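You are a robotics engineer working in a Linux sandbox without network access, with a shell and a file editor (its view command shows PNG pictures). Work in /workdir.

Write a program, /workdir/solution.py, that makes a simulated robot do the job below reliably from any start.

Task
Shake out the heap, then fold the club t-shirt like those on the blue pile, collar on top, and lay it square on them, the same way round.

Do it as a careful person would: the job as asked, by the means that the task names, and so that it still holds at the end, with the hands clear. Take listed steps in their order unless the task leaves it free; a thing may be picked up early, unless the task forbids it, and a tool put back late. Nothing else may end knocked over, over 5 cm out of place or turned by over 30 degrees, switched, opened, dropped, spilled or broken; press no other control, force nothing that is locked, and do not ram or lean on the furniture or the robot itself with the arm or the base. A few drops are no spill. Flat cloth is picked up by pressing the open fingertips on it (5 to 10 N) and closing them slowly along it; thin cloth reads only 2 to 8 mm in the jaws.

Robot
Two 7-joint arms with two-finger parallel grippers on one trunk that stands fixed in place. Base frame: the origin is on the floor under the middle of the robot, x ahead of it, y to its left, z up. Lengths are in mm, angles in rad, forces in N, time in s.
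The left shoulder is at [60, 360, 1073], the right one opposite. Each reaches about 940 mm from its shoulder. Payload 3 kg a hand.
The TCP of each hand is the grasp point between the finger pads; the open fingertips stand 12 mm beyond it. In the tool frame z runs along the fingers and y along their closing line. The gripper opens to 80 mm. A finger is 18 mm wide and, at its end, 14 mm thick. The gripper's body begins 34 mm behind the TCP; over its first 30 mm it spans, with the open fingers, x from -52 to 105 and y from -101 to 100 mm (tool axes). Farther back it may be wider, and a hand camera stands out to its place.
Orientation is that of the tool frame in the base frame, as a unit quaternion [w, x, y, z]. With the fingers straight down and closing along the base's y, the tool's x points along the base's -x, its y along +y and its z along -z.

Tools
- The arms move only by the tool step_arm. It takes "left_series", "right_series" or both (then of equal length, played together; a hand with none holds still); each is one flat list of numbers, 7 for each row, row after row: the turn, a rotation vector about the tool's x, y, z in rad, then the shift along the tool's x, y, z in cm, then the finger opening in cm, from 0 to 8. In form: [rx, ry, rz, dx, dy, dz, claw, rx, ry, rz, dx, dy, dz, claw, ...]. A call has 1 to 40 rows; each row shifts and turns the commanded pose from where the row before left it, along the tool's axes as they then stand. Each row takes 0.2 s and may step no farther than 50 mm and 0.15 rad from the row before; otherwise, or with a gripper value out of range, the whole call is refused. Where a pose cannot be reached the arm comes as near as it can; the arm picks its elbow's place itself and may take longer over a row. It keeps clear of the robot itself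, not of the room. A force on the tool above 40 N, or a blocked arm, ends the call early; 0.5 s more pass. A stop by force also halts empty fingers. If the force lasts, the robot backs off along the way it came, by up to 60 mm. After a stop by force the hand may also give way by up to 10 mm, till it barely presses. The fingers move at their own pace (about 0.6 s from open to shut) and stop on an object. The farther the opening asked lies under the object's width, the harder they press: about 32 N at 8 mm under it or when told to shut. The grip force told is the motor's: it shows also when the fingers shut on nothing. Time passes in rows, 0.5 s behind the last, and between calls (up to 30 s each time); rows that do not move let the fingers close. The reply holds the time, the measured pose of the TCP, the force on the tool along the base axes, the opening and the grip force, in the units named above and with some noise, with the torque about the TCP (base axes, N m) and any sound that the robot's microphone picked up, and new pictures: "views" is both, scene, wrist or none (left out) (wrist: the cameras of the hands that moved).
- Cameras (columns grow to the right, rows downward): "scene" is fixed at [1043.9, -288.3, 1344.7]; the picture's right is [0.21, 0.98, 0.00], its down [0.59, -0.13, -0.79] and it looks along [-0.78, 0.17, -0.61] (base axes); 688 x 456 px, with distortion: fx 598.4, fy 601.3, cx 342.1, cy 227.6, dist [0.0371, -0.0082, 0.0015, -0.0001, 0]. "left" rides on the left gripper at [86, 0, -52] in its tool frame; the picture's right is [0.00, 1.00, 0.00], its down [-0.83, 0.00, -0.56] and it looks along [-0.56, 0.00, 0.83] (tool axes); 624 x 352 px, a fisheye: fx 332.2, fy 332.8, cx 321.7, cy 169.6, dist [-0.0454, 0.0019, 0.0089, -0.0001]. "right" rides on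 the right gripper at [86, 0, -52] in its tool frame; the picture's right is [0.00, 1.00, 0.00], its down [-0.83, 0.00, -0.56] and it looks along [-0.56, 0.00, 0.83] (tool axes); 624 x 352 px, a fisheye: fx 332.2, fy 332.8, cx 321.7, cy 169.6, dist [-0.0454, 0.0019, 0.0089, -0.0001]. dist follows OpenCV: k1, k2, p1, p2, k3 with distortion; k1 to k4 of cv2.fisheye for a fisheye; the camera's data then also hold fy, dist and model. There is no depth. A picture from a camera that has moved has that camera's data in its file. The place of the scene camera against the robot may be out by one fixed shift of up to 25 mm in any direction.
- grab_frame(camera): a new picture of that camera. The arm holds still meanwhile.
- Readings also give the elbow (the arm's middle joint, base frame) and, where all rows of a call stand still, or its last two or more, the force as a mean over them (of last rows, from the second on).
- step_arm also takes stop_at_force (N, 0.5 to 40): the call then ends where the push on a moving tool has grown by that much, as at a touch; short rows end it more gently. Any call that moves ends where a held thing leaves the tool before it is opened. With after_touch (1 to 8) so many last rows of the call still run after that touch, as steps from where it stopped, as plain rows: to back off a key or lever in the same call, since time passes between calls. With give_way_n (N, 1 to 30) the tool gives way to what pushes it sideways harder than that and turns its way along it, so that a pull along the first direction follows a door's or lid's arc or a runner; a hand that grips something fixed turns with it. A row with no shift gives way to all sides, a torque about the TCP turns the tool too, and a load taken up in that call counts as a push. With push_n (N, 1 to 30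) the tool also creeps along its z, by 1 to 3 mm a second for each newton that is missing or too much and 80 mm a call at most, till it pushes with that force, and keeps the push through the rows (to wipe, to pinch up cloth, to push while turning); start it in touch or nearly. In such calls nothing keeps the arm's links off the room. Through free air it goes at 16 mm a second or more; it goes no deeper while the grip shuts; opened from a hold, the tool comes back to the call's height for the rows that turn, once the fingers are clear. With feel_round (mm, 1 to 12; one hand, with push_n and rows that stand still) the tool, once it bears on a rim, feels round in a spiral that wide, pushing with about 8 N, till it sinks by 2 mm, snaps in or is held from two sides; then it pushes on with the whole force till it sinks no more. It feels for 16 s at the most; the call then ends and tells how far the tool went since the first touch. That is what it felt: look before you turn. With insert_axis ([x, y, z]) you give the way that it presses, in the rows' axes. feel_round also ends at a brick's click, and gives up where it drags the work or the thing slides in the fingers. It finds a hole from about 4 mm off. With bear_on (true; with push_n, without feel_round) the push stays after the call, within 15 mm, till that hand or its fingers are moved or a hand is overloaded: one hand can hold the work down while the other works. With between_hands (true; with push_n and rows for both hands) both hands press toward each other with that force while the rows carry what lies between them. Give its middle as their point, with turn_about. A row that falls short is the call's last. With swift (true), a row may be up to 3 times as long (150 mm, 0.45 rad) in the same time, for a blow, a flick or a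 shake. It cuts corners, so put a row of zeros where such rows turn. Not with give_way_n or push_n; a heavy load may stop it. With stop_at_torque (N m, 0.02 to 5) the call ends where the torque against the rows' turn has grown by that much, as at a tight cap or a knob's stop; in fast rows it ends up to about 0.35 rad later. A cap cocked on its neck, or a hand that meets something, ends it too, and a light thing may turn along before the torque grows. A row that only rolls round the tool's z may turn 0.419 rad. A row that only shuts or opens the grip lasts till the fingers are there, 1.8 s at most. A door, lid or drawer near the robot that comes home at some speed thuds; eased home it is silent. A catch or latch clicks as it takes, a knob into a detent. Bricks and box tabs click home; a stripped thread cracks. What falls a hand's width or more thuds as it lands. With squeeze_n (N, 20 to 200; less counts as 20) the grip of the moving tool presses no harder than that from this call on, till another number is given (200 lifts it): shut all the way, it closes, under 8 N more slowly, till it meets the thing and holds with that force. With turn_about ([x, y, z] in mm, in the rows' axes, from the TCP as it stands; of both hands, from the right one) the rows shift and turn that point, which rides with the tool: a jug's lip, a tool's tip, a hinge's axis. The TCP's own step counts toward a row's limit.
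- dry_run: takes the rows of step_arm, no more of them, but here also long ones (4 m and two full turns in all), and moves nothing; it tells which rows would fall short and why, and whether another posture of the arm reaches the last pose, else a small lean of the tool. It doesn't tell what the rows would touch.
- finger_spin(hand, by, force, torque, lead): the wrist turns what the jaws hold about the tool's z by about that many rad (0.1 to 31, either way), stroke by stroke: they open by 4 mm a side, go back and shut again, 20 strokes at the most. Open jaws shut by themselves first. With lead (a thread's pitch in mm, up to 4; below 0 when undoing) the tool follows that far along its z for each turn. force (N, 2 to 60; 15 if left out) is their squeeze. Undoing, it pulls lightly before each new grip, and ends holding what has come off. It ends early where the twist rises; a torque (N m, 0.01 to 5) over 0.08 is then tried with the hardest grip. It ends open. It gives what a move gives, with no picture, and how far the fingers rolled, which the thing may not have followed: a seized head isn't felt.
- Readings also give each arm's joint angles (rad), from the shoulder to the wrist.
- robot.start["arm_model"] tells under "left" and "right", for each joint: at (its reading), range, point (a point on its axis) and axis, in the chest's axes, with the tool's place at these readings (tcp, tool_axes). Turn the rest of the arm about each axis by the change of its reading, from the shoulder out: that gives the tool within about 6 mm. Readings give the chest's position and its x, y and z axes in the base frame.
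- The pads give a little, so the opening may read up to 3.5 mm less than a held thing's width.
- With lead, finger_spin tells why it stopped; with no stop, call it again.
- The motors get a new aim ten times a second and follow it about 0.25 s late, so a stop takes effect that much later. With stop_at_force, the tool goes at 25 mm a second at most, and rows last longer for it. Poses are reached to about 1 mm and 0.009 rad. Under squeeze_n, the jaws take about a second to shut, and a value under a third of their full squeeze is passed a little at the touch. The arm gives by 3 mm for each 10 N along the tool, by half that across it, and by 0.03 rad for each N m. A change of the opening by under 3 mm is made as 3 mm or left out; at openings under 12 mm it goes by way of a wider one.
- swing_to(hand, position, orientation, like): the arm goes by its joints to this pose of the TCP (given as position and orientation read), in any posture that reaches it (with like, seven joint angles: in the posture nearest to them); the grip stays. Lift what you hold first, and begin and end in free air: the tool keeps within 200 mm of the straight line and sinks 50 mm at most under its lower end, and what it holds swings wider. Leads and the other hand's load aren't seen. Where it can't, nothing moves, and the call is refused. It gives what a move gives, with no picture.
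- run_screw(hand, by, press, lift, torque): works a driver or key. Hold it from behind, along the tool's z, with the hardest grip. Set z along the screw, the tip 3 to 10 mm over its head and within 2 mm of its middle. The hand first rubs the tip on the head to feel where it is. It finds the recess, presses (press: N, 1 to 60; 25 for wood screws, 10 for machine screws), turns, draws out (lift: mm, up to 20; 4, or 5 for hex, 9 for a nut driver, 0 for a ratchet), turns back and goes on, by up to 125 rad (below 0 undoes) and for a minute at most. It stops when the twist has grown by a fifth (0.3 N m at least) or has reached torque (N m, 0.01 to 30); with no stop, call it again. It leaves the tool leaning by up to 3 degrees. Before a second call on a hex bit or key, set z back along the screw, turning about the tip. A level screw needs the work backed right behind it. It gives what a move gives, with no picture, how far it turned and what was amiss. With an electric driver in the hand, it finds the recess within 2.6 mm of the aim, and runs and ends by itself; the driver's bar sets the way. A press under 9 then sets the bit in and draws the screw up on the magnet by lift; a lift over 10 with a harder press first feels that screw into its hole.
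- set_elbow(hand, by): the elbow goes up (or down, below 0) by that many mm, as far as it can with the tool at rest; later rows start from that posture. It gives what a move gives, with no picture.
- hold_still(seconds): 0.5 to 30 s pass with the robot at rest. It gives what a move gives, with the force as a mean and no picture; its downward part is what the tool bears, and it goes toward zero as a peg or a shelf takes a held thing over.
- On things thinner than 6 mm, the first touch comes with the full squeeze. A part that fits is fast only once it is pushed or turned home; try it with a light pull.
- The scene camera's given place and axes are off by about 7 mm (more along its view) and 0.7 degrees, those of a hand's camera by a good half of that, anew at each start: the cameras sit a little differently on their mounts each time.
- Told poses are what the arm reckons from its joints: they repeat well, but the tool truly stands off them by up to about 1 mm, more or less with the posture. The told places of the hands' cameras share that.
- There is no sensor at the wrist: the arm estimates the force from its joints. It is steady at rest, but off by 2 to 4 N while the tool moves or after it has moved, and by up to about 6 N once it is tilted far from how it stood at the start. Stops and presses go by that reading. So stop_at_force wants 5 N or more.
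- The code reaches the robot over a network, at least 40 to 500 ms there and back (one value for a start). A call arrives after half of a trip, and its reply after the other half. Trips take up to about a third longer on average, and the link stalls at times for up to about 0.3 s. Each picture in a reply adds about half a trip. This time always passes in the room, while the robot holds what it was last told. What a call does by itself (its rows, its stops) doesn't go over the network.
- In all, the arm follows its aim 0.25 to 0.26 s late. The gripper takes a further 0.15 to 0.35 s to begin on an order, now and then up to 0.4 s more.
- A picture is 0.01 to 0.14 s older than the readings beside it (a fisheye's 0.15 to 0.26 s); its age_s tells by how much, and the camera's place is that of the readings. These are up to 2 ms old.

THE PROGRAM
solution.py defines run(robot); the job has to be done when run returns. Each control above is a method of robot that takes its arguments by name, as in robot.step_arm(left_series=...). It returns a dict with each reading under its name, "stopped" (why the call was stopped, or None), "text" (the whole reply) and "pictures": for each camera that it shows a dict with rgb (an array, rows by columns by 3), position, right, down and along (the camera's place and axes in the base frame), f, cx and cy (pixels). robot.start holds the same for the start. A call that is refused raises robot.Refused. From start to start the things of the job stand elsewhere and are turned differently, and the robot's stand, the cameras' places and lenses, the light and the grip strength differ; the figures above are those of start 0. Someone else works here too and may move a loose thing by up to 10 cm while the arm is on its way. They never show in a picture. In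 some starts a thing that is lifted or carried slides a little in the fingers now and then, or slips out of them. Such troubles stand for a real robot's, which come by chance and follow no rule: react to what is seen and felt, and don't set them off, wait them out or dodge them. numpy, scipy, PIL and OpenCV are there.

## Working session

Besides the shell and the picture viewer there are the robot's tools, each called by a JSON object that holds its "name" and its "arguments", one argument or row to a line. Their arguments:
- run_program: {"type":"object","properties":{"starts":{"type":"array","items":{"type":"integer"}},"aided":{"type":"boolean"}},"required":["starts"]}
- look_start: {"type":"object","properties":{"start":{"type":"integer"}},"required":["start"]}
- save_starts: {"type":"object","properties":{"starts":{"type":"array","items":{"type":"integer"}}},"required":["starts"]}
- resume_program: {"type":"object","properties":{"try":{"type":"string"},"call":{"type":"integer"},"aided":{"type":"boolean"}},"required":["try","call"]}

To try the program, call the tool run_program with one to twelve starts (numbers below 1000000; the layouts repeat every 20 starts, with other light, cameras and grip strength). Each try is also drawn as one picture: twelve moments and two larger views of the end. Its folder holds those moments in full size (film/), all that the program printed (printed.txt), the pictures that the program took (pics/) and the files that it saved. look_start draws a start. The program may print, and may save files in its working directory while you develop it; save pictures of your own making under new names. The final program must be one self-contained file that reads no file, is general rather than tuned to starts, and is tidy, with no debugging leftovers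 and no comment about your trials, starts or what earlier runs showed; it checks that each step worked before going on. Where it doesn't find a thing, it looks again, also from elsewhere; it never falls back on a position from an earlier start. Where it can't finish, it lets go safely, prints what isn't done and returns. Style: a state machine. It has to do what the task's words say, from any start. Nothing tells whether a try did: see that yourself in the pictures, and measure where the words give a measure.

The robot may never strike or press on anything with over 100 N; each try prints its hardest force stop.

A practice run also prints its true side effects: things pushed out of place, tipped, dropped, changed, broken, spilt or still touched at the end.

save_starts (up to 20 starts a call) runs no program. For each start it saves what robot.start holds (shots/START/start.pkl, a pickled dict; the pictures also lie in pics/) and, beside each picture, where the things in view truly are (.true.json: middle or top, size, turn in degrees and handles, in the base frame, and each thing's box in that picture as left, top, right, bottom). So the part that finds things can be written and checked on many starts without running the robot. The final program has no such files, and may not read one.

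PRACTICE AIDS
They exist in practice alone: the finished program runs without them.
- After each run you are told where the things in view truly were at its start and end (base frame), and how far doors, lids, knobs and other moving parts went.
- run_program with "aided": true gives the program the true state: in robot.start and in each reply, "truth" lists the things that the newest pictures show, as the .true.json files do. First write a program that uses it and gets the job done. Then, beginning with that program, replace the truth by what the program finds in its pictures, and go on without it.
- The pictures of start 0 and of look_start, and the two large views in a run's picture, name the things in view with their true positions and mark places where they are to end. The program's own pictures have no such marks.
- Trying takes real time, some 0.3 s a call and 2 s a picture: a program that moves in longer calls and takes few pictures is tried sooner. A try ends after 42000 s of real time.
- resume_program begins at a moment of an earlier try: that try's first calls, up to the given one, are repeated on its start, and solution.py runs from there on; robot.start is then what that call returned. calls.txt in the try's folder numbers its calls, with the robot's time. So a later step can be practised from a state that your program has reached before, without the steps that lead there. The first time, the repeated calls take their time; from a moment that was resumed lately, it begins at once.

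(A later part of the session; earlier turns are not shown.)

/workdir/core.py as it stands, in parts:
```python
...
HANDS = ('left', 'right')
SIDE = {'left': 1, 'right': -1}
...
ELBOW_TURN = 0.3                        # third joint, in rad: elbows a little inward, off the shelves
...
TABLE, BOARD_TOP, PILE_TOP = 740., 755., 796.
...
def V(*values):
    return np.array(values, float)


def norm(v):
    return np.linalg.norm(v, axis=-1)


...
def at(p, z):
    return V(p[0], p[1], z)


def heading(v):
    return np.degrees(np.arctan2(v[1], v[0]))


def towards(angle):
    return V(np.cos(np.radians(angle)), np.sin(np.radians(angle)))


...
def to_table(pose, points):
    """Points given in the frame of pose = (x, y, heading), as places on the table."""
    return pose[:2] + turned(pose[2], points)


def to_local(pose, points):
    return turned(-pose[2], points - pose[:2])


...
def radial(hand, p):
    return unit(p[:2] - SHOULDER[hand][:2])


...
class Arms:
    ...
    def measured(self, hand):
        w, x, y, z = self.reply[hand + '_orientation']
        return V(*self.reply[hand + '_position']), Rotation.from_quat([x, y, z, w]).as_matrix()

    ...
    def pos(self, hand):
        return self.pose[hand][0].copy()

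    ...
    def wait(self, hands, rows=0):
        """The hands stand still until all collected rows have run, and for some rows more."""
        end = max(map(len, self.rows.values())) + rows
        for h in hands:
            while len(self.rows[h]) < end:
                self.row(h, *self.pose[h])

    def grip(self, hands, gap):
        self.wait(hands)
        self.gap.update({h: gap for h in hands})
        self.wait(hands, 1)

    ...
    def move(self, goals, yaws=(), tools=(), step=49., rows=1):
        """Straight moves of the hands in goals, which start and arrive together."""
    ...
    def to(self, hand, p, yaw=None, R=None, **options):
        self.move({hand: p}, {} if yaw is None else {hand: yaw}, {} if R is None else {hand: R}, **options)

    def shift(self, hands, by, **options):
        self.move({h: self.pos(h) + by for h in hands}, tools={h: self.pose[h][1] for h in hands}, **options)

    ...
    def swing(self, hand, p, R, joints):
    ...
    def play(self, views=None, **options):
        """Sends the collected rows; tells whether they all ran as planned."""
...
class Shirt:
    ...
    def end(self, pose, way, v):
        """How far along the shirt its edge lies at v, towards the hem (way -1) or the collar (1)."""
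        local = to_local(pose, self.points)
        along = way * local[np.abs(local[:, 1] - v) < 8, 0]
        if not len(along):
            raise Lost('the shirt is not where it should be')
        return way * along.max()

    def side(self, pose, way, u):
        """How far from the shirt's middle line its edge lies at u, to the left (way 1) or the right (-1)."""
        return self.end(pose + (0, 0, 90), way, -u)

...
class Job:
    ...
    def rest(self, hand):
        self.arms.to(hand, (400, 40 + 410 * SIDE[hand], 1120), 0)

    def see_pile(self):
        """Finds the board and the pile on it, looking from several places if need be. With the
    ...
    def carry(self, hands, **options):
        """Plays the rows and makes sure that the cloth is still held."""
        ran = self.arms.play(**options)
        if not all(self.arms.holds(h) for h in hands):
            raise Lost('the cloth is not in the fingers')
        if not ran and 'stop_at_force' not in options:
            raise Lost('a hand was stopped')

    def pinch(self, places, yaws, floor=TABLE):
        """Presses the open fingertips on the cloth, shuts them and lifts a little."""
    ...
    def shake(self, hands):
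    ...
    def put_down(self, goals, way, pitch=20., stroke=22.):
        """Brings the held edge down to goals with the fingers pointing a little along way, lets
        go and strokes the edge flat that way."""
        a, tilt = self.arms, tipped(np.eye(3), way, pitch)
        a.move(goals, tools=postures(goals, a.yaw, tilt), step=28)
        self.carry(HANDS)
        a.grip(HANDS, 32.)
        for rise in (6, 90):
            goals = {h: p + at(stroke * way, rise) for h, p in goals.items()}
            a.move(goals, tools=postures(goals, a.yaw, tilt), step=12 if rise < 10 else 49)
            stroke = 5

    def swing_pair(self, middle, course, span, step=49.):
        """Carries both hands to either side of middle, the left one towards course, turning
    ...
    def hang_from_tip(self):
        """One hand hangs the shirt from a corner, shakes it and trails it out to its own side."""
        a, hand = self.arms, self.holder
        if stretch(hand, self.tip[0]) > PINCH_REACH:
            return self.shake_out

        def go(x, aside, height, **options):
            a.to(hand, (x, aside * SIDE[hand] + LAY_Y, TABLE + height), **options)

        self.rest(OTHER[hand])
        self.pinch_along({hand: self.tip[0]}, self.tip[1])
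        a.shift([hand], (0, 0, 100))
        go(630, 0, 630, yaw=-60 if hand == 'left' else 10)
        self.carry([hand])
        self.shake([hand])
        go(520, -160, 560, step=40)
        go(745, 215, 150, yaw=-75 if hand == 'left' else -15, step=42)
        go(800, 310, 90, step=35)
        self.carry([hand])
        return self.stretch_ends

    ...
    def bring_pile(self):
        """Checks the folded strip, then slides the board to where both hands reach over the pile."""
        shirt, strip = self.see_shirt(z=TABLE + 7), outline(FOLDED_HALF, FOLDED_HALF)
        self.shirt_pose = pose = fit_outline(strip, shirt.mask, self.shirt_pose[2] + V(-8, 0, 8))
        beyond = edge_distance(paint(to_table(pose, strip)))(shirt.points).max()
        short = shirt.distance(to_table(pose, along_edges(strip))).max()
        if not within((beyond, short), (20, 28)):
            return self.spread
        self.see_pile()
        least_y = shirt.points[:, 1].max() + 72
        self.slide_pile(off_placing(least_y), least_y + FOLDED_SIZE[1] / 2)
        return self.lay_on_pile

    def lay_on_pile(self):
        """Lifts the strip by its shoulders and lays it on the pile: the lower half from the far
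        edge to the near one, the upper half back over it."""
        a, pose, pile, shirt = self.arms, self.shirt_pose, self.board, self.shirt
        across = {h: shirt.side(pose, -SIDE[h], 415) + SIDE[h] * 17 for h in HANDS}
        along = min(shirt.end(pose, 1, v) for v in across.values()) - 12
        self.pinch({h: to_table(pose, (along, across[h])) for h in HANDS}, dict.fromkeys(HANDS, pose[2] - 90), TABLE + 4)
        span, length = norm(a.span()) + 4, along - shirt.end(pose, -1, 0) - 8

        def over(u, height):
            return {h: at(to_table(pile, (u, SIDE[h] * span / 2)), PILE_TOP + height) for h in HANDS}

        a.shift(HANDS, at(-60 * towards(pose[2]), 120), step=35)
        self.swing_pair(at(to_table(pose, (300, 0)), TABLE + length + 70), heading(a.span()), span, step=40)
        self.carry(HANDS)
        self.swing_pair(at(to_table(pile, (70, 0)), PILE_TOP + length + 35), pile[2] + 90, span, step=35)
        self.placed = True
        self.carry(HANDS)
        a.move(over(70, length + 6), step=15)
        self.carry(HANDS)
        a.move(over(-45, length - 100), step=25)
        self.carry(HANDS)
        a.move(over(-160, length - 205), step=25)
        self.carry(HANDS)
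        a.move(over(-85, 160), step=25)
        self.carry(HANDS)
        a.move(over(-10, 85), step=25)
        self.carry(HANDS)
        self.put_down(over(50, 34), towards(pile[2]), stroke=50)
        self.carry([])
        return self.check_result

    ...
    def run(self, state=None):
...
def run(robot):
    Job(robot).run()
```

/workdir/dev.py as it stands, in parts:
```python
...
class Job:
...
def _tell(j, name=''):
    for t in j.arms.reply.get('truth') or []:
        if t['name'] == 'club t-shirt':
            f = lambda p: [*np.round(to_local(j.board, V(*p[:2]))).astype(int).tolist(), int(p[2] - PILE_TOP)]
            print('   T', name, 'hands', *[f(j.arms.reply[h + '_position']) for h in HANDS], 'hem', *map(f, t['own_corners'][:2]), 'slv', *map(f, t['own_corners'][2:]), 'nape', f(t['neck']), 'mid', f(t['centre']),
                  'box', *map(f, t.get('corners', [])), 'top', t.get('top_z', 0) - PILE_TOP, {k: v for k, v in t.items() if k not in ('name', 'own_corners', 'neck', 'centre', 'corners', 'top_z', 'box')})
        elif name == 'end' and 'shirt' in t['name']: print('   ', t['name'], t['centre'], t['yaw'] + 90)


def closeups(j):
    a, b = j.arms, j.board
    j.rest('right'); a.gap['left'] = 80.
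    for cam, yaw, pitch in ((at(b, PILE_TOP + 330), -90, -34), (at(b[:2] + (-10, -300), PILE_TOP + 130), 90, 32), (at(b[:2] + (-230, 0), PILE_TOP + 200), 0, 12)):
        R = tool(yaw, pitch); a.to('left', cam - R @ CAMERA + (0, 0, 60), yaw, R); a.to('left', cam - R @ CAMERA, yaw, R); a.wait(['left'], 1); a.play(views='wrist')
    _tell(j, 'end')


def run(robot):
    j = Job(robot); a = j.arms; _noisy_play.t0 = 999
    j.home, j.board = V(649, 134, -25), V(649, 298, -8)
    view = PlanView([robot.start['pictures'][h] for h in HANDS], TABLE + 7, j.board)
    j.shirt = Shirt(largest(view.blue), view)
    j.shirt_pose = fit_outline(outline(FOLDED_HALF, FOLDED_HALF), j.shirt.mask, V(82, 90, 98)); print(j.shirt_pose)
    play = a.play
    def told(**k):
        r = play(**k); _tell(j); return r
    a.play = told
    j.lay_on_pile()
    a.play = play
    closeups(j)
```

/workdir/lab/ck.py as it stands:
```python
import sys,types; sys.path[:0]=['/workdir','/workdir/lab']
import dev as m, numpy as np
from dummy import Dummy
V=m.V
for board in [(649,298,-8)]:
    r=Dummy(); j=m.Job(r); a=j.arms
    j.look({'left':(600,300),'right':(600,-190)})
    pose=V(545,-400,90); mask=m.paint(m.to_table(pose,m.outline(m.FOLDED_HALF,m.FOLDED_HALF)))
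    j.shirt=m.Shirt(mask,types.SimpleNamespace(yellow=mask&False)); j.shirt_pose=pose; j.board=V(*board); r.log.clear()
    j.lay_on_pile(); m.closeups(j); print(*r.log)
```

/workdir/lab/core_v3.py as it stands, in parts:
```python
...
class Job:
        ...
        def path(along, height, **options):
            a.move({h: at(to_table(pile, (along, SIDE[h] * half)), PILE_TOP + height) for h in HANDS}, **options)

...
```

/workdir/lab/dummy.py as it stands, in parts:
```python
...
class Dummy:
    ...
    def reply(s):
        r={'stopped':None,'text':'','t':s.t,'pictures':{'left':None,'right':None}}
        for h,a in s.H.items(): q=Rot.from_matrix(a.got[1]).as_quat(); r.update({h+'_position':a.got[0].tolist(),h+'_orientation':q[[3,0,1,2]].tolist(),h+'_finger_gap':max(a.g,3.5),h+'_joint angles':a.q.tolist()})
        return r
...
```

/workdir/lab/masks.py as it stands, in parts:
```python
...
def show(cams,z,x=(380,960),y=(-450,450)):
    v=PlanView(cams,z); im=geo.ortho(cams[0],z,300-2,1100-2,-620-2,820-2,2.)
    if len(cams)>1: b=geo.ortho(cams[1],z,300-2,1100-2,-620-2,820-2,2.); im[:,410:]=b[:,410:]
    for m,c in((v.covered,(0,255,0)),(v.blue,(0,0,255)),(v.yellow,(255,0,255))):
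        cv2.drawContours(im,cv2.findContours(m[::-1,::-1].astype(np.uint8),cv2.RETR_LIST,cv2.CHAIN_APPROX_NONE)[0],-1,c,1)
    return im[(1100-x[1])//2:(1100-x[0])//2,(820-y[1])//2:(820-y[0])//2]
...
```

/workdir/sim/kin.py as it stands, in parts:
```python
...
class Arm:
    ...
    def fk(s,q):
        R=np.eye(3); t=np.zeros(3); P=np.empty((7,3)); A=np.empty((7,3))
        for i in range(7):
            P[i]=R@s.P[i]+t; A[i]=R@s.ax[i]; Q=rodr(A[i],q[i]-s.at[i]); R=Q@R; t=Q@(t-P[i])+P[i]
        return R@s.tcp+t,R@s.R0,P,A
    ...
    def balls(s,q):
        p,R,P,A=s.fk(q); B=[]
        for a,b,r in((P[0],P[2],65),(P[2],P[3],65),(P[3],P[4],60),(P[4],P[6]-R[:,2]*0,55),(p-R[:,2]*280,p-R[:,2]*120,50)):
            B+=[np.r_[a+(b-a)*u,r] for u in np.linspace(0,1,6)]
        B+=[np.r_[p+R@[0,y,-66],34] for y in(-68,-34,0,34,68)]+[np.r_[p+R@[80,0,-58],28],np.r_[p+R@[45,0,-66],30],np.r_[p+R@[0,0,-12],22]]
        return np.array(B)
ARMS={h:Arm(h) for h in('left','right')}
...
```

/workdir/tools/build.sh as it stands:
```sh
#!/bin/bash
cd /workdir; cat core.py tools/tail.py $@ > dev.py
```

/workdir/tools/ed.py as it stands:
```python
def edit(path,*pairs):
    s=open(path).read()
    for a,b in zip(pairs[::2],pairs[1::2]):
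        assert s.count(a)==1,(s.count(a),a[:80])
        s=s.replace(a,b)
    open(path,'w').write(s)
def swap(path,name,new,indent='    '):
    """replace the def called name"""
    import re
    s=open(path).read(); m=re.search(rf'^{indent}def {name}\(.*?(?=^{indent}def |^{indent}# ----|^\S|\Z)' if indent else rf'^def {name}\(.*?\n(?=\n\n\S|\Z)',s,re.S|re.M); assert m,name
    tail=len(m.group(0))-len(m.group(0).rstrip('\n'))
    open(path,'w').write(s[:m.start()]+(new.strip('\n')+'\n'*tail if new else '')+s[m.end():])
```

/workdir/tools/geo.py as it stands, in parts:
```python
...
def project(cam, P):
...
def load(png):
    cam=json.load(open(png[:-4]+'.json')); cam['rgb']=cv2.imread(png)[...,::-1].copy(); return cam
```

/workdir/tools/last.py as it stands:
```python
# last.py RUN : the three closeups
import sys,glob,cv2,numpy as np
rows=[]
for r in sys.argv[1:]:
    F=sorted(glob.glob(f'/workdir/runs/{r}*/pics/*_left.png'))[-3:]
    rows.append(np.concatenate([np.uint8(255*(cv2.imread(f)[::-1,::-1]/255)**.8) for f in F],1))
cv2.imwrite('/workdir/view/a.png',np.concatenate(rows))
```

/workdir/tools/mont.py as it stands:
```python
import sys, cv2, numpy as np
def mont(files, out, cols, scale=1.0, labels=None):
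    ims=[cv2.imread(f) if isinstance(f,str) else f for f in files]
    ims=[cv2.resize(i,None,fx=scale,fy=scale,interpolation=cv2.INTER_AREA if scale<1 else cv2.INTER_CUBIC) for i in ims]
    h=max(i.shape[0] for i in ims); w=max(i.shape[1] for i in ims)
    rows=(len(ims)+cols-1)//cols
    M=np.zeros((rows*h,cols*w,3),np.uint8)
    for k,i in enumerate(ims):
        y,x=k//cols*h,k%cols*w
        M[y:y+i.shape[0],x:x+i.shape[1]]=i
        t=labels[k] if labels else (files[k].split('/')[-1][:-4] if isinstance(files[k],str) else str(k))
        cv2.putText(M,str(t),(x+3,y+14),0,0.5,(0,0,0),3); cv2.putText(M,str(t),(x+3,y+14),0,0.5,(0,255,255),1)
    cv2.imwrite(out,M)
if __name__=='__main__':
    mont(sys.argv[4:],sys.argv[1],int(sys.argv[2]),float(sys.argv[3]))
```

View /workdir/runs/018_start9/film.png

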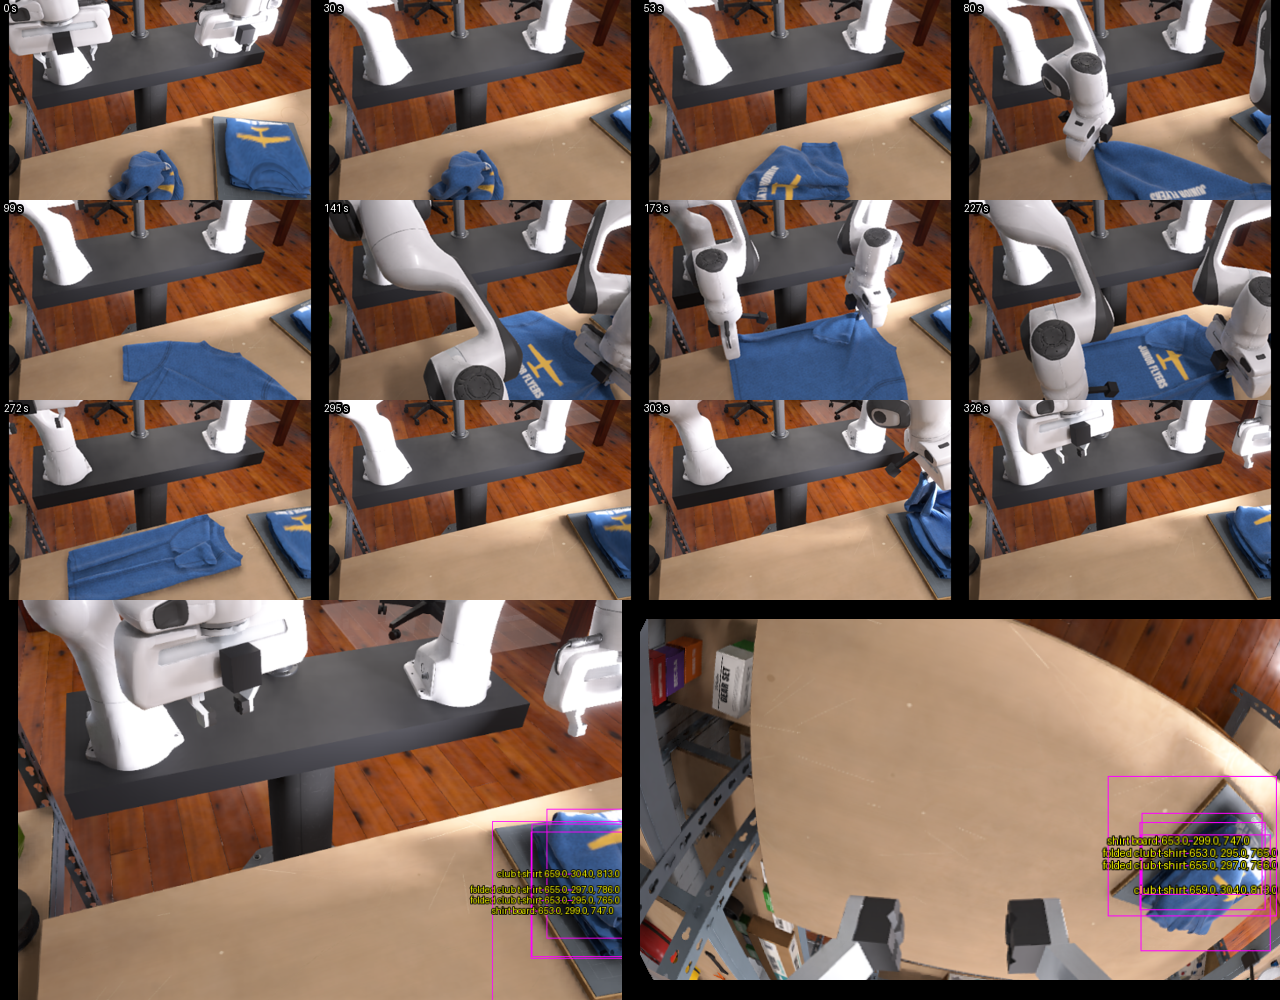

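```bash
cd /workdir; cat > lab/elb.py <<'E'
import sys; sys.path[:0]=['/workdir/sim','/workdir']
from kin import *; from scipy.optimize import least_squares
A=ARMS['right']
def solve(p,q3,q5,q6):
    f=lambda x:A.fk([x[0],x[1],q3,x[2],q5,q6,0])[0]-p
    x=least_squares(f,[0,0,1.9]).x; q=[x[0],x[1],q3,x[2],q5,q6,0]; P=A.fk(q)[2]; return np.round(q,2),P[3].round(),P[4].round(),A.balls(q)[:,1].min().round()
for n,*a in [('blocked',[454,-374,1120],-.55,-.3,1.2),('free',[480,-382,1130],-.56,-.3,1.3),('free',[480,-337,1130],-.5,-.3,1.2),('blocked',[482,-228,1070],-.8,-.4,1.1),('free',[510,-189,1214],-.4,0,1.6),('free',[531,-374,891],-.6,.1,.6),('lift',[462,-95,1246],-.1,-.6,1.0),('lift',[470,-100,1249],-.1,-.3,.9),('usual',[480,-391,1130],0,0,1.2),('usual',[410,-391,1105],0,0,1.2),('usual',[410,-391,1105],-.2,0,1.2),('rest',[400,-370,1120],-.3,0,1.3),('swing',[540,-230,1213],-.6,0,1.6)]:
    print(n,a,*solve(np.array(a[0]),*a[1:]))
E
python3 lab/elb.py; python3 - <<'E'
import sys; sys.path[:0]=['/workdir/tools']
from geo import *
import json
for f in ['runs/017_start7/pics/000_scene.png','runs/017_start9/pics/000_scene.png']:
    c=load('/workdir/'+f); print(c['position'])
E
```

```text
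blocked [[454, -374, 1120], -0.55, -0.3, 1.2] [ 0.59 -0.63 -0.55  2.47 -0.3   1.2   0.  ] [ -25. -468. 1369.] [ 360. -402. 1322.] -468.0
free [[480, -382, 1130], -0.56, -0.3, 1.3] [ 0.62 -0.48 -0.56  2.32 -0.3   1.3   0.  ] [  16. -445. 1385.] [ 402. -391. 1341.] -446.0
free [[480, -337, 1130], -0.5, -0.3, 1.2] [ 0.65 -0.53 -0.5   2.38 -0.3   1.2   0.  ] [   7. -449. 1383.] [ 386. -358. 1333.] -456.0
blocked [[482, -228, 1070], -0.8, -0.4, 1.1] [ 1.18 -0.47 -0.8   2.4  -0.4   1.1   0.  ] [  80. -466. 1381.] [ 407. -275. 1277.] -491.0
free [[510, -189, 1214], -0.4, 0, 1.6] [ 0.78 -0.16 -0.4   1.84  0.    1.6   0.  ] [ 100. -366. 1397.] [ 464. -222. 1432.] -396.0
free [[531, -374, 891], -0.6, 0.1, 0.6] [ 0.58  0.12 -0.6   2.47  0.1   0.6   0.  ] [ 173. -341. 1379.] [ 449. -363. 1100.] -441.0
lift [[462, -95, 1246], -0.1, -0.6, 1.0] [ 0.84 -0.5  -0.1   2.28 -0.6   1.    0.  ] [  13. -424. 1390.] [ 301. -157. 1390.] -472.0
lift [[470, -100, 1249], -0.1, -0.3, 0.9] [ 0.74 -0.51 -0.1   2.28 -0.3   0.9   0.  ] [   4. -421. 1389.] [ 318. -184. 1391.] -463.0
usual [[480, -391, 1130], 0, 0, 1.2] [-0.07 -0.43  0.    2.36  0.    1.2   0.  ] [   3. -356. 1395.] [ 390. -384. 1336.] -459.0
usual [[410, -391, 1105], 0, 0, 1.2] [-0.09 -0.64  0.    2.59  0.    1.2   0.  ] [ -63. -349. 1375.] [ 323. -383. 1312.] -459.0
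usual [[410, -391, 1105], -0.2, 0, 1.2] [ 0.08 -0.65 -0.2   2.59  0.    1.2   0.  ] [ -66. -387. 1373.] [ 321. -409. 1311.] -466.0
rest [[400, -370, 1120], -0.3, 0, 1.3] [ 0.23 -0.68 -0.3   2.55  0.    1.3   0.  ] [ -69. -416. 1368.] [ 322. -409. 1327.] -449.0
swing [[540, -230, 1213], -0.6, 0, 1.6] [ 0.88 -0.12 -0.6   1.79  0.    1.6   0.  ] [ 114. -367. 1395.] [ 491. -260. 1430.] -390.0
[1327.2, -77.1, 1494.9]
[976.2, -303.4, 1378.0]
```

```bash
cd /workdir; python3 - <<'E'
import sys; sys.path[:0]=['/workdir/tools']
from geo import *
ims=[]
for f in ['runs/017_start7/pics/000_scene.png','shots/0/pics/000_scene.png','runs/018_start9/pics/094_right.png']:
    c=load('/workdir/'+f); im=np.ascontiguousarray(c['rgb'][...,::-1]); im=np.uint8(255*(im/255)**.7)
    for (x,y),col in (((100,-560),(0,0,255)),((200,-560),(0,255,0)),((300,-560),(255,0,0)),((400,-560),(0,255,255))):
        for z in range(0,1700,50):
            u,v=project(c,[x,y,z]); cv2.circle(im,(int(u),int(v)),3 if z==1400 else 1,col,-1)
    ims.append(np.pad(im,((0,460-im.shape[0]),(0,0),(0,0))))
cv2.imwrite('/workdir/view/a.png',np.concatenate(ims,1))
E
```

```text
(no output)
```

View /workdir/view/a.png

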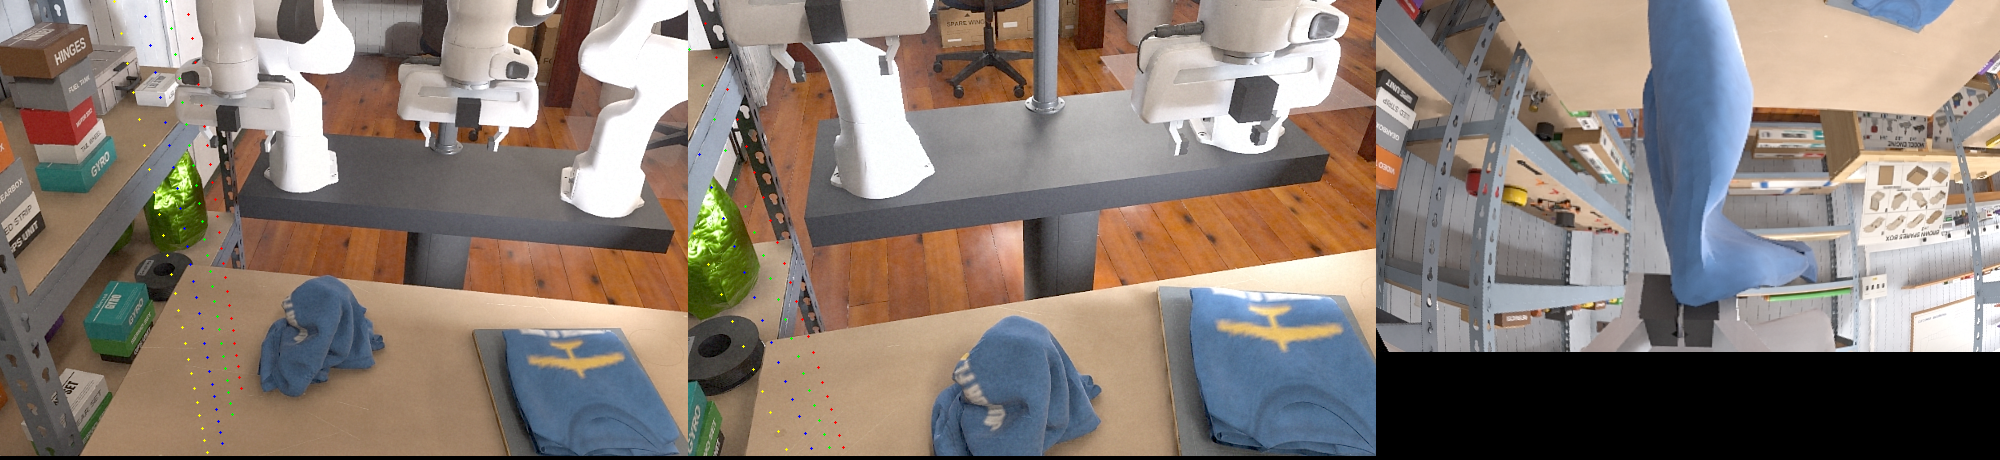

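```bash
cd /workdir; python3 - <<'E'
import sys; sys.path.insert(0,'tools')
from ed import *
swap('core.py','unwind','''
    def tuck(self, hand, slack):
        """Brings back the elbow, which creeps sideways as the hand turns and leans."""
        joints = V(*self.reply[hand + '_joint angles'])
        creep = joints[2] - ELBOW_TURN
        if abs(creep) > slack:
            self.swing(hand, *self.pose[hand], joints + creep * V(1, 0, -1, 0, 0, 0, 0))

    def unwind(self, hand, p, R):
        """Puts right the posture of an arm raised to p, whose wrist may have turned over.
        Tells whether the hand was at p before."""
        there = norm(self.measured(hand)[0] - p) < 25
        if there and abs(self.reply[hand + '_joint angles'][4]) < 1.8:
            self.tuck(hand, 0.23)
        else:
            azimuth = np.radians(-SIDE[hand] * heading(radial(hand, p)))
            self.swing(hand, p, R, (azimuth - ELBOW_TURN, 0., ELBOW_TURN, 1.7, 0., 1.65, azimuth))
        return there
''')
edit('core.py',"""        self.carry(HANDS)
        a.move({h: a.pos(h) + (0, SIDE[h] * max(longest""","""        self.carry(HANDS)
        a.tuck('right', 0.5)
        a.move({h: a.pos(h) + (0, SIDE[h] * max(longest""",
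"""        self.carry([hand])
        self.shake([hand])
        go(520""","""        self.carry([hand])
        a.tuck(hand, 0.35)
        self.shake([hand])
        go(520""")
swap('core.py','lay_on_pile','''
    def lay_on_pile(self):
        """Lifts the strip by its shoulders and lays it on the pile: the lower half from the far
        edge to the near one, the upper half back over it."""
        a, pose, pile, shirt = self.arms, self.shirt_pose, self.board, self.shirt
        across = {h: shirt.side(pose, -SIDE[h], 415) + SIDE[h] * 15 for h in HANDS}
        along = min(shirt.end(pose, 1, v) for v in across.values()) - 12
        self.pinch({h: to_table(pose, (along, across[h])) for h in HANDS}, dict.fromkeys(HANDS, pose[2] - 90), TABLE + 4)
        span, length = norm(a.span()) + 10, along - shirt.end(pose, -1, 0) - 8

        def over(u, height):
            return {h: at(to_table(pile, (u, SIDE[h] * span / 2)), PILE_TOP + height) for h in HANDS}

        a.shift(HANDS, at(-60 * towards(pose[2]), 120), step=35)
        self.swing_pair(at(to_table(pose, (300, 0)), TABLE + length + 70), heading(a.span()), span, step=40)
        self.carry(HANDS)
        self.swing_pair(at(to_table(pile, (30, 0)), PILE_TOP + length + 35), pile[2] + 90, span, step=35)
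        self.placed = True
        self.carry(HANDS)
        a.move(over(30, length + 6), step=15)
        a.move(over(-165, length - 170), step=25)
        self.carry(HANDS)
        a.move(over(-5, 100), step=25)
        a.move(over(66, 36), step=25)
        self.carry(HANDS)
        a.grip(HANDS, 56.)
        self.carry([])
        a.shift(HANDS, (0, 0, 100), step=25)
        self.carry([])
        return self.check_result
''')
edit('tools/exp.py',"    a.play = play\n    closeups(j)","    a.play = play\n    j.see_pile(); j.board = V(649, 298, -8); closeups(j)",
"    def told(**k):\n        r = play(**k); _tell(j); return r","    def told(**k):\n        r = play(**k); _tell(j); return r",
"'hands', *[f(j.arms.reply[h + '_position']) for h in HANDS], ","'hand', f(j.arms.reply['left_position']), ",
""", 'top', t.get('top_z', 0) - PILE_TOP, {k: v for k, v in t.items() if k not in ('name', 'own_corners', 'neck', 'centre', 'corners', 'top_z', 'box')})""",""", 'top', t.get('top_z', 0) - PILE_TOP, t['lies_open'])""",
"f = lambda p: [*np.round(to_local(j.board, V(*p[:2]))).astype(int).tolist(), int(p[2] - PILE_TOP)]","f = lambda p: '%d,%d,%d' % (*np.round(to_local(V(653, 299, -8), V(*p[:2]))), p[2] - PILE_TOP)")
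edit('tools/exp.py',"        elif name == 'end' and 'shirt' in t['name']: print('   ', t['name'], t['centre'], t['yaw'] + 90)\n","")
E
tools/build.sh tools/exp.py; python3 lab/ck.py | cut -c1-200 | tail -1; cp dev.py solution.py
```

```text
[n18 cl27@9 LOW751] [n14 cl34@13 Y-543] [n17 cl25@11 Y-536] [n13 cl22@12] [n14 cl22@0] [n1 cl41@0] [n4 cl38@1] [n40 cl53@0] [n25 cl244@21] [n15 cl274@0]
```

{"name": "resume_program", "arguments": {
  "try": "017_start9",
  "call": 63,
  "aided": true
}}

```text
start 9: the program ran to its end; ended at 328 s after 12 calls; force stops 0; side effects: shirt board was pushed out of place; picture: runs/019_start9/film.png
truly, at the start (base frame, mm): club t-shirt middle [639.0, -200.0, 775.0], its own corners (two of the hem, then the upper outer ends) [[558.0, -196.0, 742.0], [634.0, -177.0, 741.0], [655.0, -298.0, 741.0], [578.0, -127.0, 743.0]], the middle of its top edge [730.0, -253.0, 741.0], 17% lying open; folded club t-shirt middle [651.0, 132.0, 786.0], turned -113.0 degrees; folded club t-shirt middle [650.0, 140.0, 765.0], turned -116.0 degrees; shirt board middle [649.0, 134.0, 747.0], turned -115.0 degrees; parts box middle [452.0, -683.0, 1012.0], turned -178.0 degrees; parts box middle [461.0, -677.0, 972.0], turned -177.0 degrees; parts box middle [685.0, -681.0, 1050.0], turned -178.0 degrees; parts box middle [689.0, -678.0, 1002.0], turned -179.0 degrees; parts box middle [682.0, -684.0, 967.0], turned -180.0 degrees
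truly, at the end (base frame, mm): club t-shirt middle [636.0, 301.0, 813.0], its own corners (two of the hem, then the upper outer ends) [[717.0, 285.0, 798.0], [743.0, 261.0, 806.0], [622.0, 193.0, 781.0], [643.0, 402.0, 803.0]], the middle of its top edge [730.0, 303.0, 813.0], 24% lying open; folded club t-shirt middle [655.0, 297.0, 786.0], turned -97.0 degrees; folded club t-shirt middle [653.0, 295.0, 765.0], turned -99.0 degrees; shirt board middle [653.0, 299.0, 747.0], turned -98.0 degrees; parts box middle [458.0, -678.0, 1120.0], turned 178.0 degrees; parts box middle [462.0, -686.0, 1060.0], turned -174.0 degrees; parts box middle [452.0, -683.0, 1012.0], turned -178.0 degrees; parts box middle [461.0, -677.0, 972.0], turned -177.0 degrees; parts box middle [685.0, -681.0, 1050.0], turned -178.0 degrees; parts box middle [696.0, -682.0, 1110.0], turned -178.0 degrees; parts box middle [689.0, -678.0, 1002.0], turned -179.0 degrees; parts box middle [682.0, -684.0, 967.0], turned -180.0 degrees
8,-283,-47 9,-276,-30 nape -51,-222,-28 mid -43,-431,-47 box 67,-681,-49 24,-230,-29 -169,-255,-27 -110,-692,-47 top -5.0 0.51
   T  hand 17,-250,-18 hem 9,-682,-34 -37,-681,-49 slv -28,-283,-47 9,-276,-30 nape -51,-222,-28 mid -43,-431,-47 box 67,-681,-49 24,-230,-29 -169,-255,-27 -110,-692,-47 top -5.0 0.51
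 #2 told n13 287+1.5 l[642,-98,1246]e2 g2.4 q0.4,-0.2,1.3 r[456,-95,1246]e1 g2.4 q-0.1,-0.6,1.0 
   T  hand 44,-395,450 hem -14,-445,3 -34,-466,19 slv -160,-440,341 90,-424,326 nape -23,-376,446 mid -34,-414,252 box 86,-431,314 54,-375,450 -150,-401,437 -160,-440,341 top 460.0 0.1
 #3 told n16 291+1.4 l[692,386,1265]e1 g2.4 q-0.0,0.0,1.7 r[666,202,1266]e0 g2.0 q-0.3,0.2,0.8 
   T  hand 26,91,468 hem 49,13,26 90,31,46 slv 51,-117,365 54,124,343 nape 1,25,466 mid 35,9,273 box 51,-117,365 60,118,331 8,102,458 14,-99,452 top 484.0 0.1
 #4 told n13 295+1.4 l[498,412,1060]e1 g2.4 q0.0,0.0,1.0 r[473,230,1061]e1 g2.0 q-0.2,0.3,0.9 
   T  hand -169,90,264 hem 60,-10,11 78,-19,38 slv -141,-125,158 -126,121,143 nape -193,23,263 mid -100,4,105 box -186,-104,255 66,-66,11 78,51,9 -188,100,254 top 280.0 0.28
 #5 told n14 300+2.2 l[727,379,832]e1 g2.4 q0.0,-0.0,0.7 r[700,198,832]e1 g2.0 q-0.2,0.3,0.5 
   T  hand 62,89,35 hem 65,-5,2 97,-26,11 slv -13,-110,-14 -23,101,7 nape 44,21,45 mid -15,0,17 box 68,-103,10 65,107,28 -113,93,16 -111,-85,11 top 59.0 0.22
 #6 told n1 302+1.9 l[726,380,832]e1 g56.4 q0.0,-0.0,0.7 r[701,197,832]e1 g56.1 q-0.2,0.3,0.5 
   T  hand 61,90,36 hem 65,-5,2 96,-27,14 slv -16,-111,-13 -23,100,9 nape 13,13,43 mid -19,-1,16 box 55,-102,6 42,100,16 -115,94,14 -112,-85,10 top 58.0 0.23
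 #7 told n4 305+2.2 l[728,380,932]e0 g56.4 q0.0,-0.0,0.9 r[701,198,932]e1 g56.1 q-0.2,0.3,0.6 
   T  hand 63,90,136 hem 65,-5,2 94,-25,10 slv -16,-109,-15 -24,101,7 nape 76,15,17 mid -17,0,17 box 68,-108,37 80,105,20 -116,94,12 -112,-84,10 top 55.0 0.24
== lay_on_pile -> check_result t305 r4250
 #8 look n15 310+1.5 l[560,299,1213]e2 g79.9 q0.2,0.0,1.7 r[509,-190,1212]e1 g79.9 q-0.6,-0.0,1.6 
  swing right [ 0.07 -0.14  0.24  1.83  0.1   1.63  0.3 ]
  board [637. 301.  -8.] []
 #10 closeups n20 318+0.9 l[650,256,1035]e1 g79.9 q0.3,-0.6,1.4 r[400,-370,1120]e0 g79.9 q0.0,0.0,1.2 
 #11 closeups n25 324+1.4 l[640,98,928]e1 g79.9 q-0.7,-0.0,1.2 
 #12 closeups n15 328+1.0 l[514,298,964]e1 g79.9 q-0.9,-0.5,0.5 
   T end hand -138,-20,167 hem 65,-5,2 94,-25,10 slv -16,-109,-15 -24,101,7 nape 76,15,17 mid -17,0,17 box 68,-108,37 80,105,20 -116,94,12 -112,-84,10 top 55.0 0.24
```

```bash
cd /workdir; python3 tools/last.py 019; python3 - <<'E'
import glob,cv2,numpy as np,sys; sys.path.insert(0,'/workdir/tools')
from mont import mont
a=cv2.imread('/workdir/view/a.png')
F=[f'/workdir/runs/019_start9/pics/{n}.png' for n in '093_left 093_right 094_right 095_left 097_left 098_left 099_left 098_right'.split()]
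mont([cv2.resize(cv2.imread(f)[::-1,::-1],(468,264)) for f in F],'/workdir/view/b.png',4,1,[f[-13:] for f in F])
b=cv2.imread('/workdir/view/b.png'); cv2.imwrite('/workdir/view/a.png',np.concatenate([a,b]))
E
```

```text
(no output)
```

View /workdir/view/a.png

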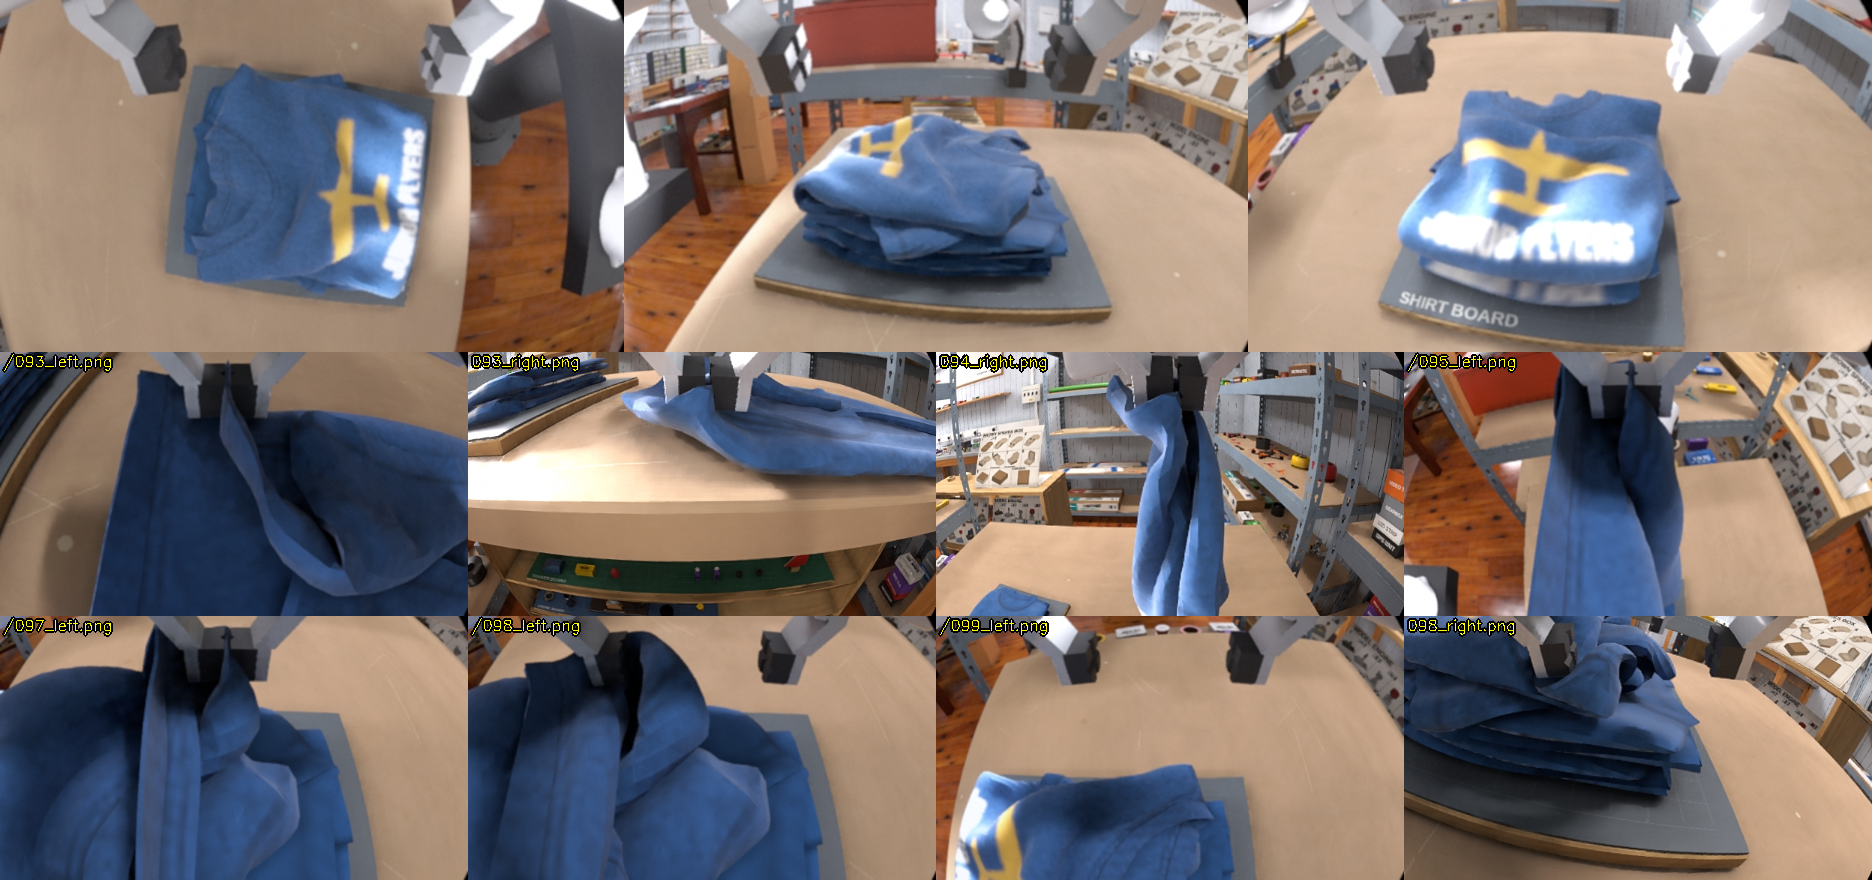

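```bash
cd /workdir; python3 - <<'E'
import sys; sys.path.insert(0,'tools')
from ed import *
edit('core.py',"+ SIDE[h] * 15 for h in HANDS}","+ SIDE[h] * 21 for h in HANDS}",
"for v in across.values()) - 12","for v in across.values()) - 15",
"dict.fromkeys(HANDS, pose[2] - 90), TABLE + 4)","dict.fromkeys(HANDS, pose[2] - 90))",
"norm(a.span()) + 10, along","norm(a.span()) + 2, along",
"(30, 0)), PILE_TOP + length + 35)","(42, 0)), PILE_TOP + length + 35)","over(30, length + 6)","over(42, length + 6)",
"over(-165, length - 170)","over(-165, length - 182)","over(66, 36)","over(84, 36)","a.grip(HANDS, 56.)","a.grip(HANDS, 44.)")
edit('tools/exp.py',"j.see_pile(); j.board = V(649, 298, -8); closeups(j)","""j.see_pile(); j.board = V(649, 298, -8); _tell(j, 'laid'); j.rest('right')
    for u, v, gap in ((-45, 0, 80), (-100, 55, 60), (-100, -55, 60)):
        p = to_table(j.board, (u, v)); a.gap['left'] = gap
        a.to('left', at(p, PILE_TOP + 90), -8); a.to('left', at(p, PILE_TOP + 24), step=22); a.wait(['left'], 1); a.to('left', at(p, PILE_TOP + 90)); a.play(); _tell(j, 'pat')
    closeups(j)""")
edit('tools/exp.py',"        r = play(**k); _tell(j); return r","        if not any(a.rows.values()): return True\n        r = play(**k); _tell(j); return r")
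E
tools/build.sh tools/exp.py; python3 lab/ck.py | cut -c1-200 | tail -1; cp dev.py solution.py
```

```text
[n18 cl27@9 LOW740] [n14 cl34@12 Y-559] [n17 cl23@9 Y-552] [n14 cl22@11] [n15 cl22@10] [n1 cl50@0] [n4 cl45@1] [n40 cl54@0] [n1 cl363@0] [n25 cl244@21] [n15 cl274@0]
```

{"name": "resume_program", "arguments": {
  "try": "017_start9",
  "call": 63,
  "aided": true
}}

```text
start 9: the program ran to its end; ended at 344 s after 15 calls; force stops 0; side effects: shirt board was pushed out of place; picture: runs/020_start9/film.png
truly, at the start (base frame, mm): club t-shirt middle [639.0, -200.0, 775.0], its own corners (two of the hem, then the upper outer ends) [[558.0, -196.0, 742.0], [634.0, -177.0, 741.0], [655.0, -298.0, 741.0], [578.0, -127.0, 743.0]], the middle of its top edge [730.0, -253.0, 741.0], 17% lying open; folded club t-shirt middle [651.0, 132.0, 786.0], turned -113.0 degrees; folded club t-shirt middle [650.0, 140.0, 765.0], turned -116.0 degrees; shirt board middle [649.0, 134.0, 747.0], turned -115.0 degrees; parts box middle [452.0, -683.0, 1012.0], turned -178.0 degrees; parts box middle [461.0, -677.0, 972.0], turned -177.0 degrees; parts box middle [685.0, -681.0, 1050.0], turned -178.0 degrees; parts box middle [689.0, -678.0, 1002.0], turned -179.0 degrees; parts box middle [682.0, -684.0, 967.0], turned -180.0 degrees
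truly, at the end (base frame, mm): club t-shirt middle [652.0, 292.0, 811.0], its own corners (two of the hem, then the upper outer ends) [[725.0, 285.0, 799.0], [709.0, 253.0, 798.0], [656.0, 217.0, 808.0], [673.0, 375.0, 801.0]], the middle of its top edge [774.0, 298.0, 799.0], 26% lying open; folded club t-shirt middle [655.0, 297.0, 786.0], turned -97.0 degrees; folded club t-shirt middle [653.0, 295.0, 765.0], turned -99.0 degrees; shirt board middle [653.0, 299.0, 747.0], turned -98.0 degrees; parts box middle [458.0, -678.0, 1120.0], turned 178.0 degrees; parts box middle [462.0, -686.0, 1060.0], turned -174.0 degrees; parts box middle [452.0, -683.0, 1012.0], turned -178.0 degrees; parts box middle [461.0, -677.0, 972.0], turned -177.0 degrees; parts box middle [685.0, -681.0, 1050.0], turned -178.0 degrees; parts box middle [696.0, -682.0, 1110.0], turned -178.0 degrees; parts box middle [689.0, -678.0, 1002.0], turned -179.0 degrees; parts box middle [682.0, -684.0, 967.0], turned -180.0 degrees
-84,43 66,105,351 26,101,457 37,-102,464 top 476.0 0.09
 #4 told n14 301+2.2 l[498,401,1047]e1 g3.1 q0.0,0.0,1.0 r[474,239,1047]e1 g3.4 q-0.6,0.6,0.8 
   T  hand -168,80,251 hem 55,-16,10 64,-38,9 slv -119,-97,163 -133,108,139 nape -189,18,233 mid -105,-4,100 box 57,-109,10 82,39,13 -182,99,241 -176,-100,237 top 260.0 0.27
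 #5 told n14 305+1.5 l[743,366,831]e2 g3.1 q0.0,-0.0,0.8 r[719,205,832]e1 g3.7 q-0.5,0.8,0.4 
   T  hand 80,79,34 hem 72,-2,3 63,-38,1 slv 24,-85,8 9,77,5 nape 67,15,36 mid 1,-8,16 box 90,-98,20 79,97,31 -103,87,8 -104,-91,13 top 46.0 0.22
 #6 told n1 307+2.0 l[743,366,832]e2 g43.9 q0.0,-0.0,0.8 r[720,205,832]e1 g43.2 q-0.5,0.8,0.4 
   T  hand 80,79,35 hem 73,-4,2 62,-38,1 slv 12,-80,14 9,76,5 nape 50,12,35 mid -3,-6,16 box 82,-100,14 68,96,12 -103,87,8 -97,-99,21 top 51.0 0.22
 #7 told n4 309+1.4 l[743,366,931]e1 g43.9 q0.0,-0.0,1.0 r[720,204,931]e2 g43.5 q-0.6,0.8,0.5 
   T  hand 80,79,135 hem 73,-4,3 62,-38,2 slv 14,-81,12 9,78,5 nape 120,14,22 mid -1,-7,16 box 109,-92,17 108,89,29 -103,87,8 -97,-99,21 top 54.0 0.25
== lay_on_pile -> check_result t309 r787
 #8 look n16 314+1.6 l[559,298,1212]e1 g79.9 q0.2,0.0,1.7 r[509,-190,1212]e1 g79.6 q-1.0,-0.2,1.6 
  swing right [ 0.19 -0.13  0.13  1.82  0.08  1.63  0.32]
  board [650. 299.  -8.] []
   T laid hand -93,-14,416 hem 73,-4,3 62,-38,2 slv 14,-81,12 9,78,5 nape 120,16,2 mid 0,-7,16 box 110,-93,14 117,94,20 -103,87,8 -97,-99,21 top 50.0 0.26
 #10 run n18 322+1.0 l[604,302,886]e2 g79.9 q0.2,-0.1,0.6 r[400,-370,1120]e1 g79.6 q-0.1,-0.0,1.2 
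   T pat hand -49,-4,90 hem 73,-4,3 62,-38,2 slv 14,-81,12 9,78,5 nape 120,16,3 mid 0,-7,15 box 110,-93,11 117,94,19 -104,87,8 -97,-98,22 top 45.0 0.26
 #11 run n8 325+1.3 l[557,365,885]e2 g59.8 q0.2,-0.0,0.6 
   T pat hand -104,52,89 hem 73,-4,3 62,-38,2 slv 14,-81,12 9,78,5 nape 120,16,3 mid 0,-7,15 box 110,-93,11 117,94,19 -104,86,7 -97,-98,22 top 45.0 0.26
 #12 run n9 328+1.3 l[542,256,886]e1 g59.8 q0.2,-0.1,0.6 
   T pat hand -104,-58,90 hem 73,-4,3 62,-38,2 slv 14,-81,12 9,78,5 nape 120,16,3 mid 0,-7,15 box 110,-93,11 117,94,19 -107,83,16 -99,-97,15 top 45.0 0.26
 #13 closeups n15 333+1.6 l[650,254,1035]e2 g79.9 q0.3,-0.6,1.4 r[400,-370,1120]e1 g79.6 q-0.1,-0.0,1.2 
 #14 closeups n25 339+1.4 l[639,97,928]e2 g79.9 q-0.7,-0.0,1.2 
 #15 closeups n15 343+1.1 l[514,296,964]e2 g79.9 q-0.9,-0.5,0.5 
   T end hand -137,-22,168 hem 73,-4,3 62,-38,2 slv 14,-81,12 9,78,5 nape 120,16,3 mid 0,-7,15 box 110,-93,11 117,94,19 -107,83,16 -99,-97,15 top 45.0 0.26
```

```bash
cd /workdir; cat > tools/show.py <<'E'
# show.py RUN n_cam ... : closeups plus chosen pictures
import glob,cv2,numpy as np,sys,subprocess; sys.path.insert(0,'/workdir/tools')
from mont import mont
r=sys.argv[1]; subprocess.run(['python3','/workdir/tools/last.py',r]); a=cv2.imread('/workdir/view/a.png')
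F=[glob.glob(f'/workdir/runs/{r}*/pics/{n}*.png')[0] for n in sys.argv[2:]]
if F:
    mont([cv2.resize(cv2.imread(f)[::-1,::-1],(468,264)) for f in F],'/workdir/view/b.png',4,1,[f[-13:] for f in F])
    b=cv2.imread('/workdir/view/b.png'); cv2.imwrite('/workdir/view/a.png',np.concatenate([a,np.pad(b,((0,0),(0,a.shape[1]-b.shape[1]),(0,0)))]))
E
head -3 runs/020_start9/printed.txt | cut -c1-200; python3 tools/show.py 020 093_l 093_r 094_r 097_l
```

```text
[ 542.74645105 -396.40370231   88.80750785]
 #1 told n18 286+6.9 l[628,48,775]e3 g3.1 q0.3,-0.3,0.6 r[466,53,777]e2 g3.7 q-0.5,-0.9,0.1 
   T  hand 11,-252,-21 hem 6,-681,-34 -41,-678,-48 slv -29,-281,-44 8,-276,-33 nape -52,-239,-43 mid -46,-430,-47 box 63,-680,-50 28,-237,-32 -167,-266,-35 -114,-689,-46 top -11.0 0.48
```

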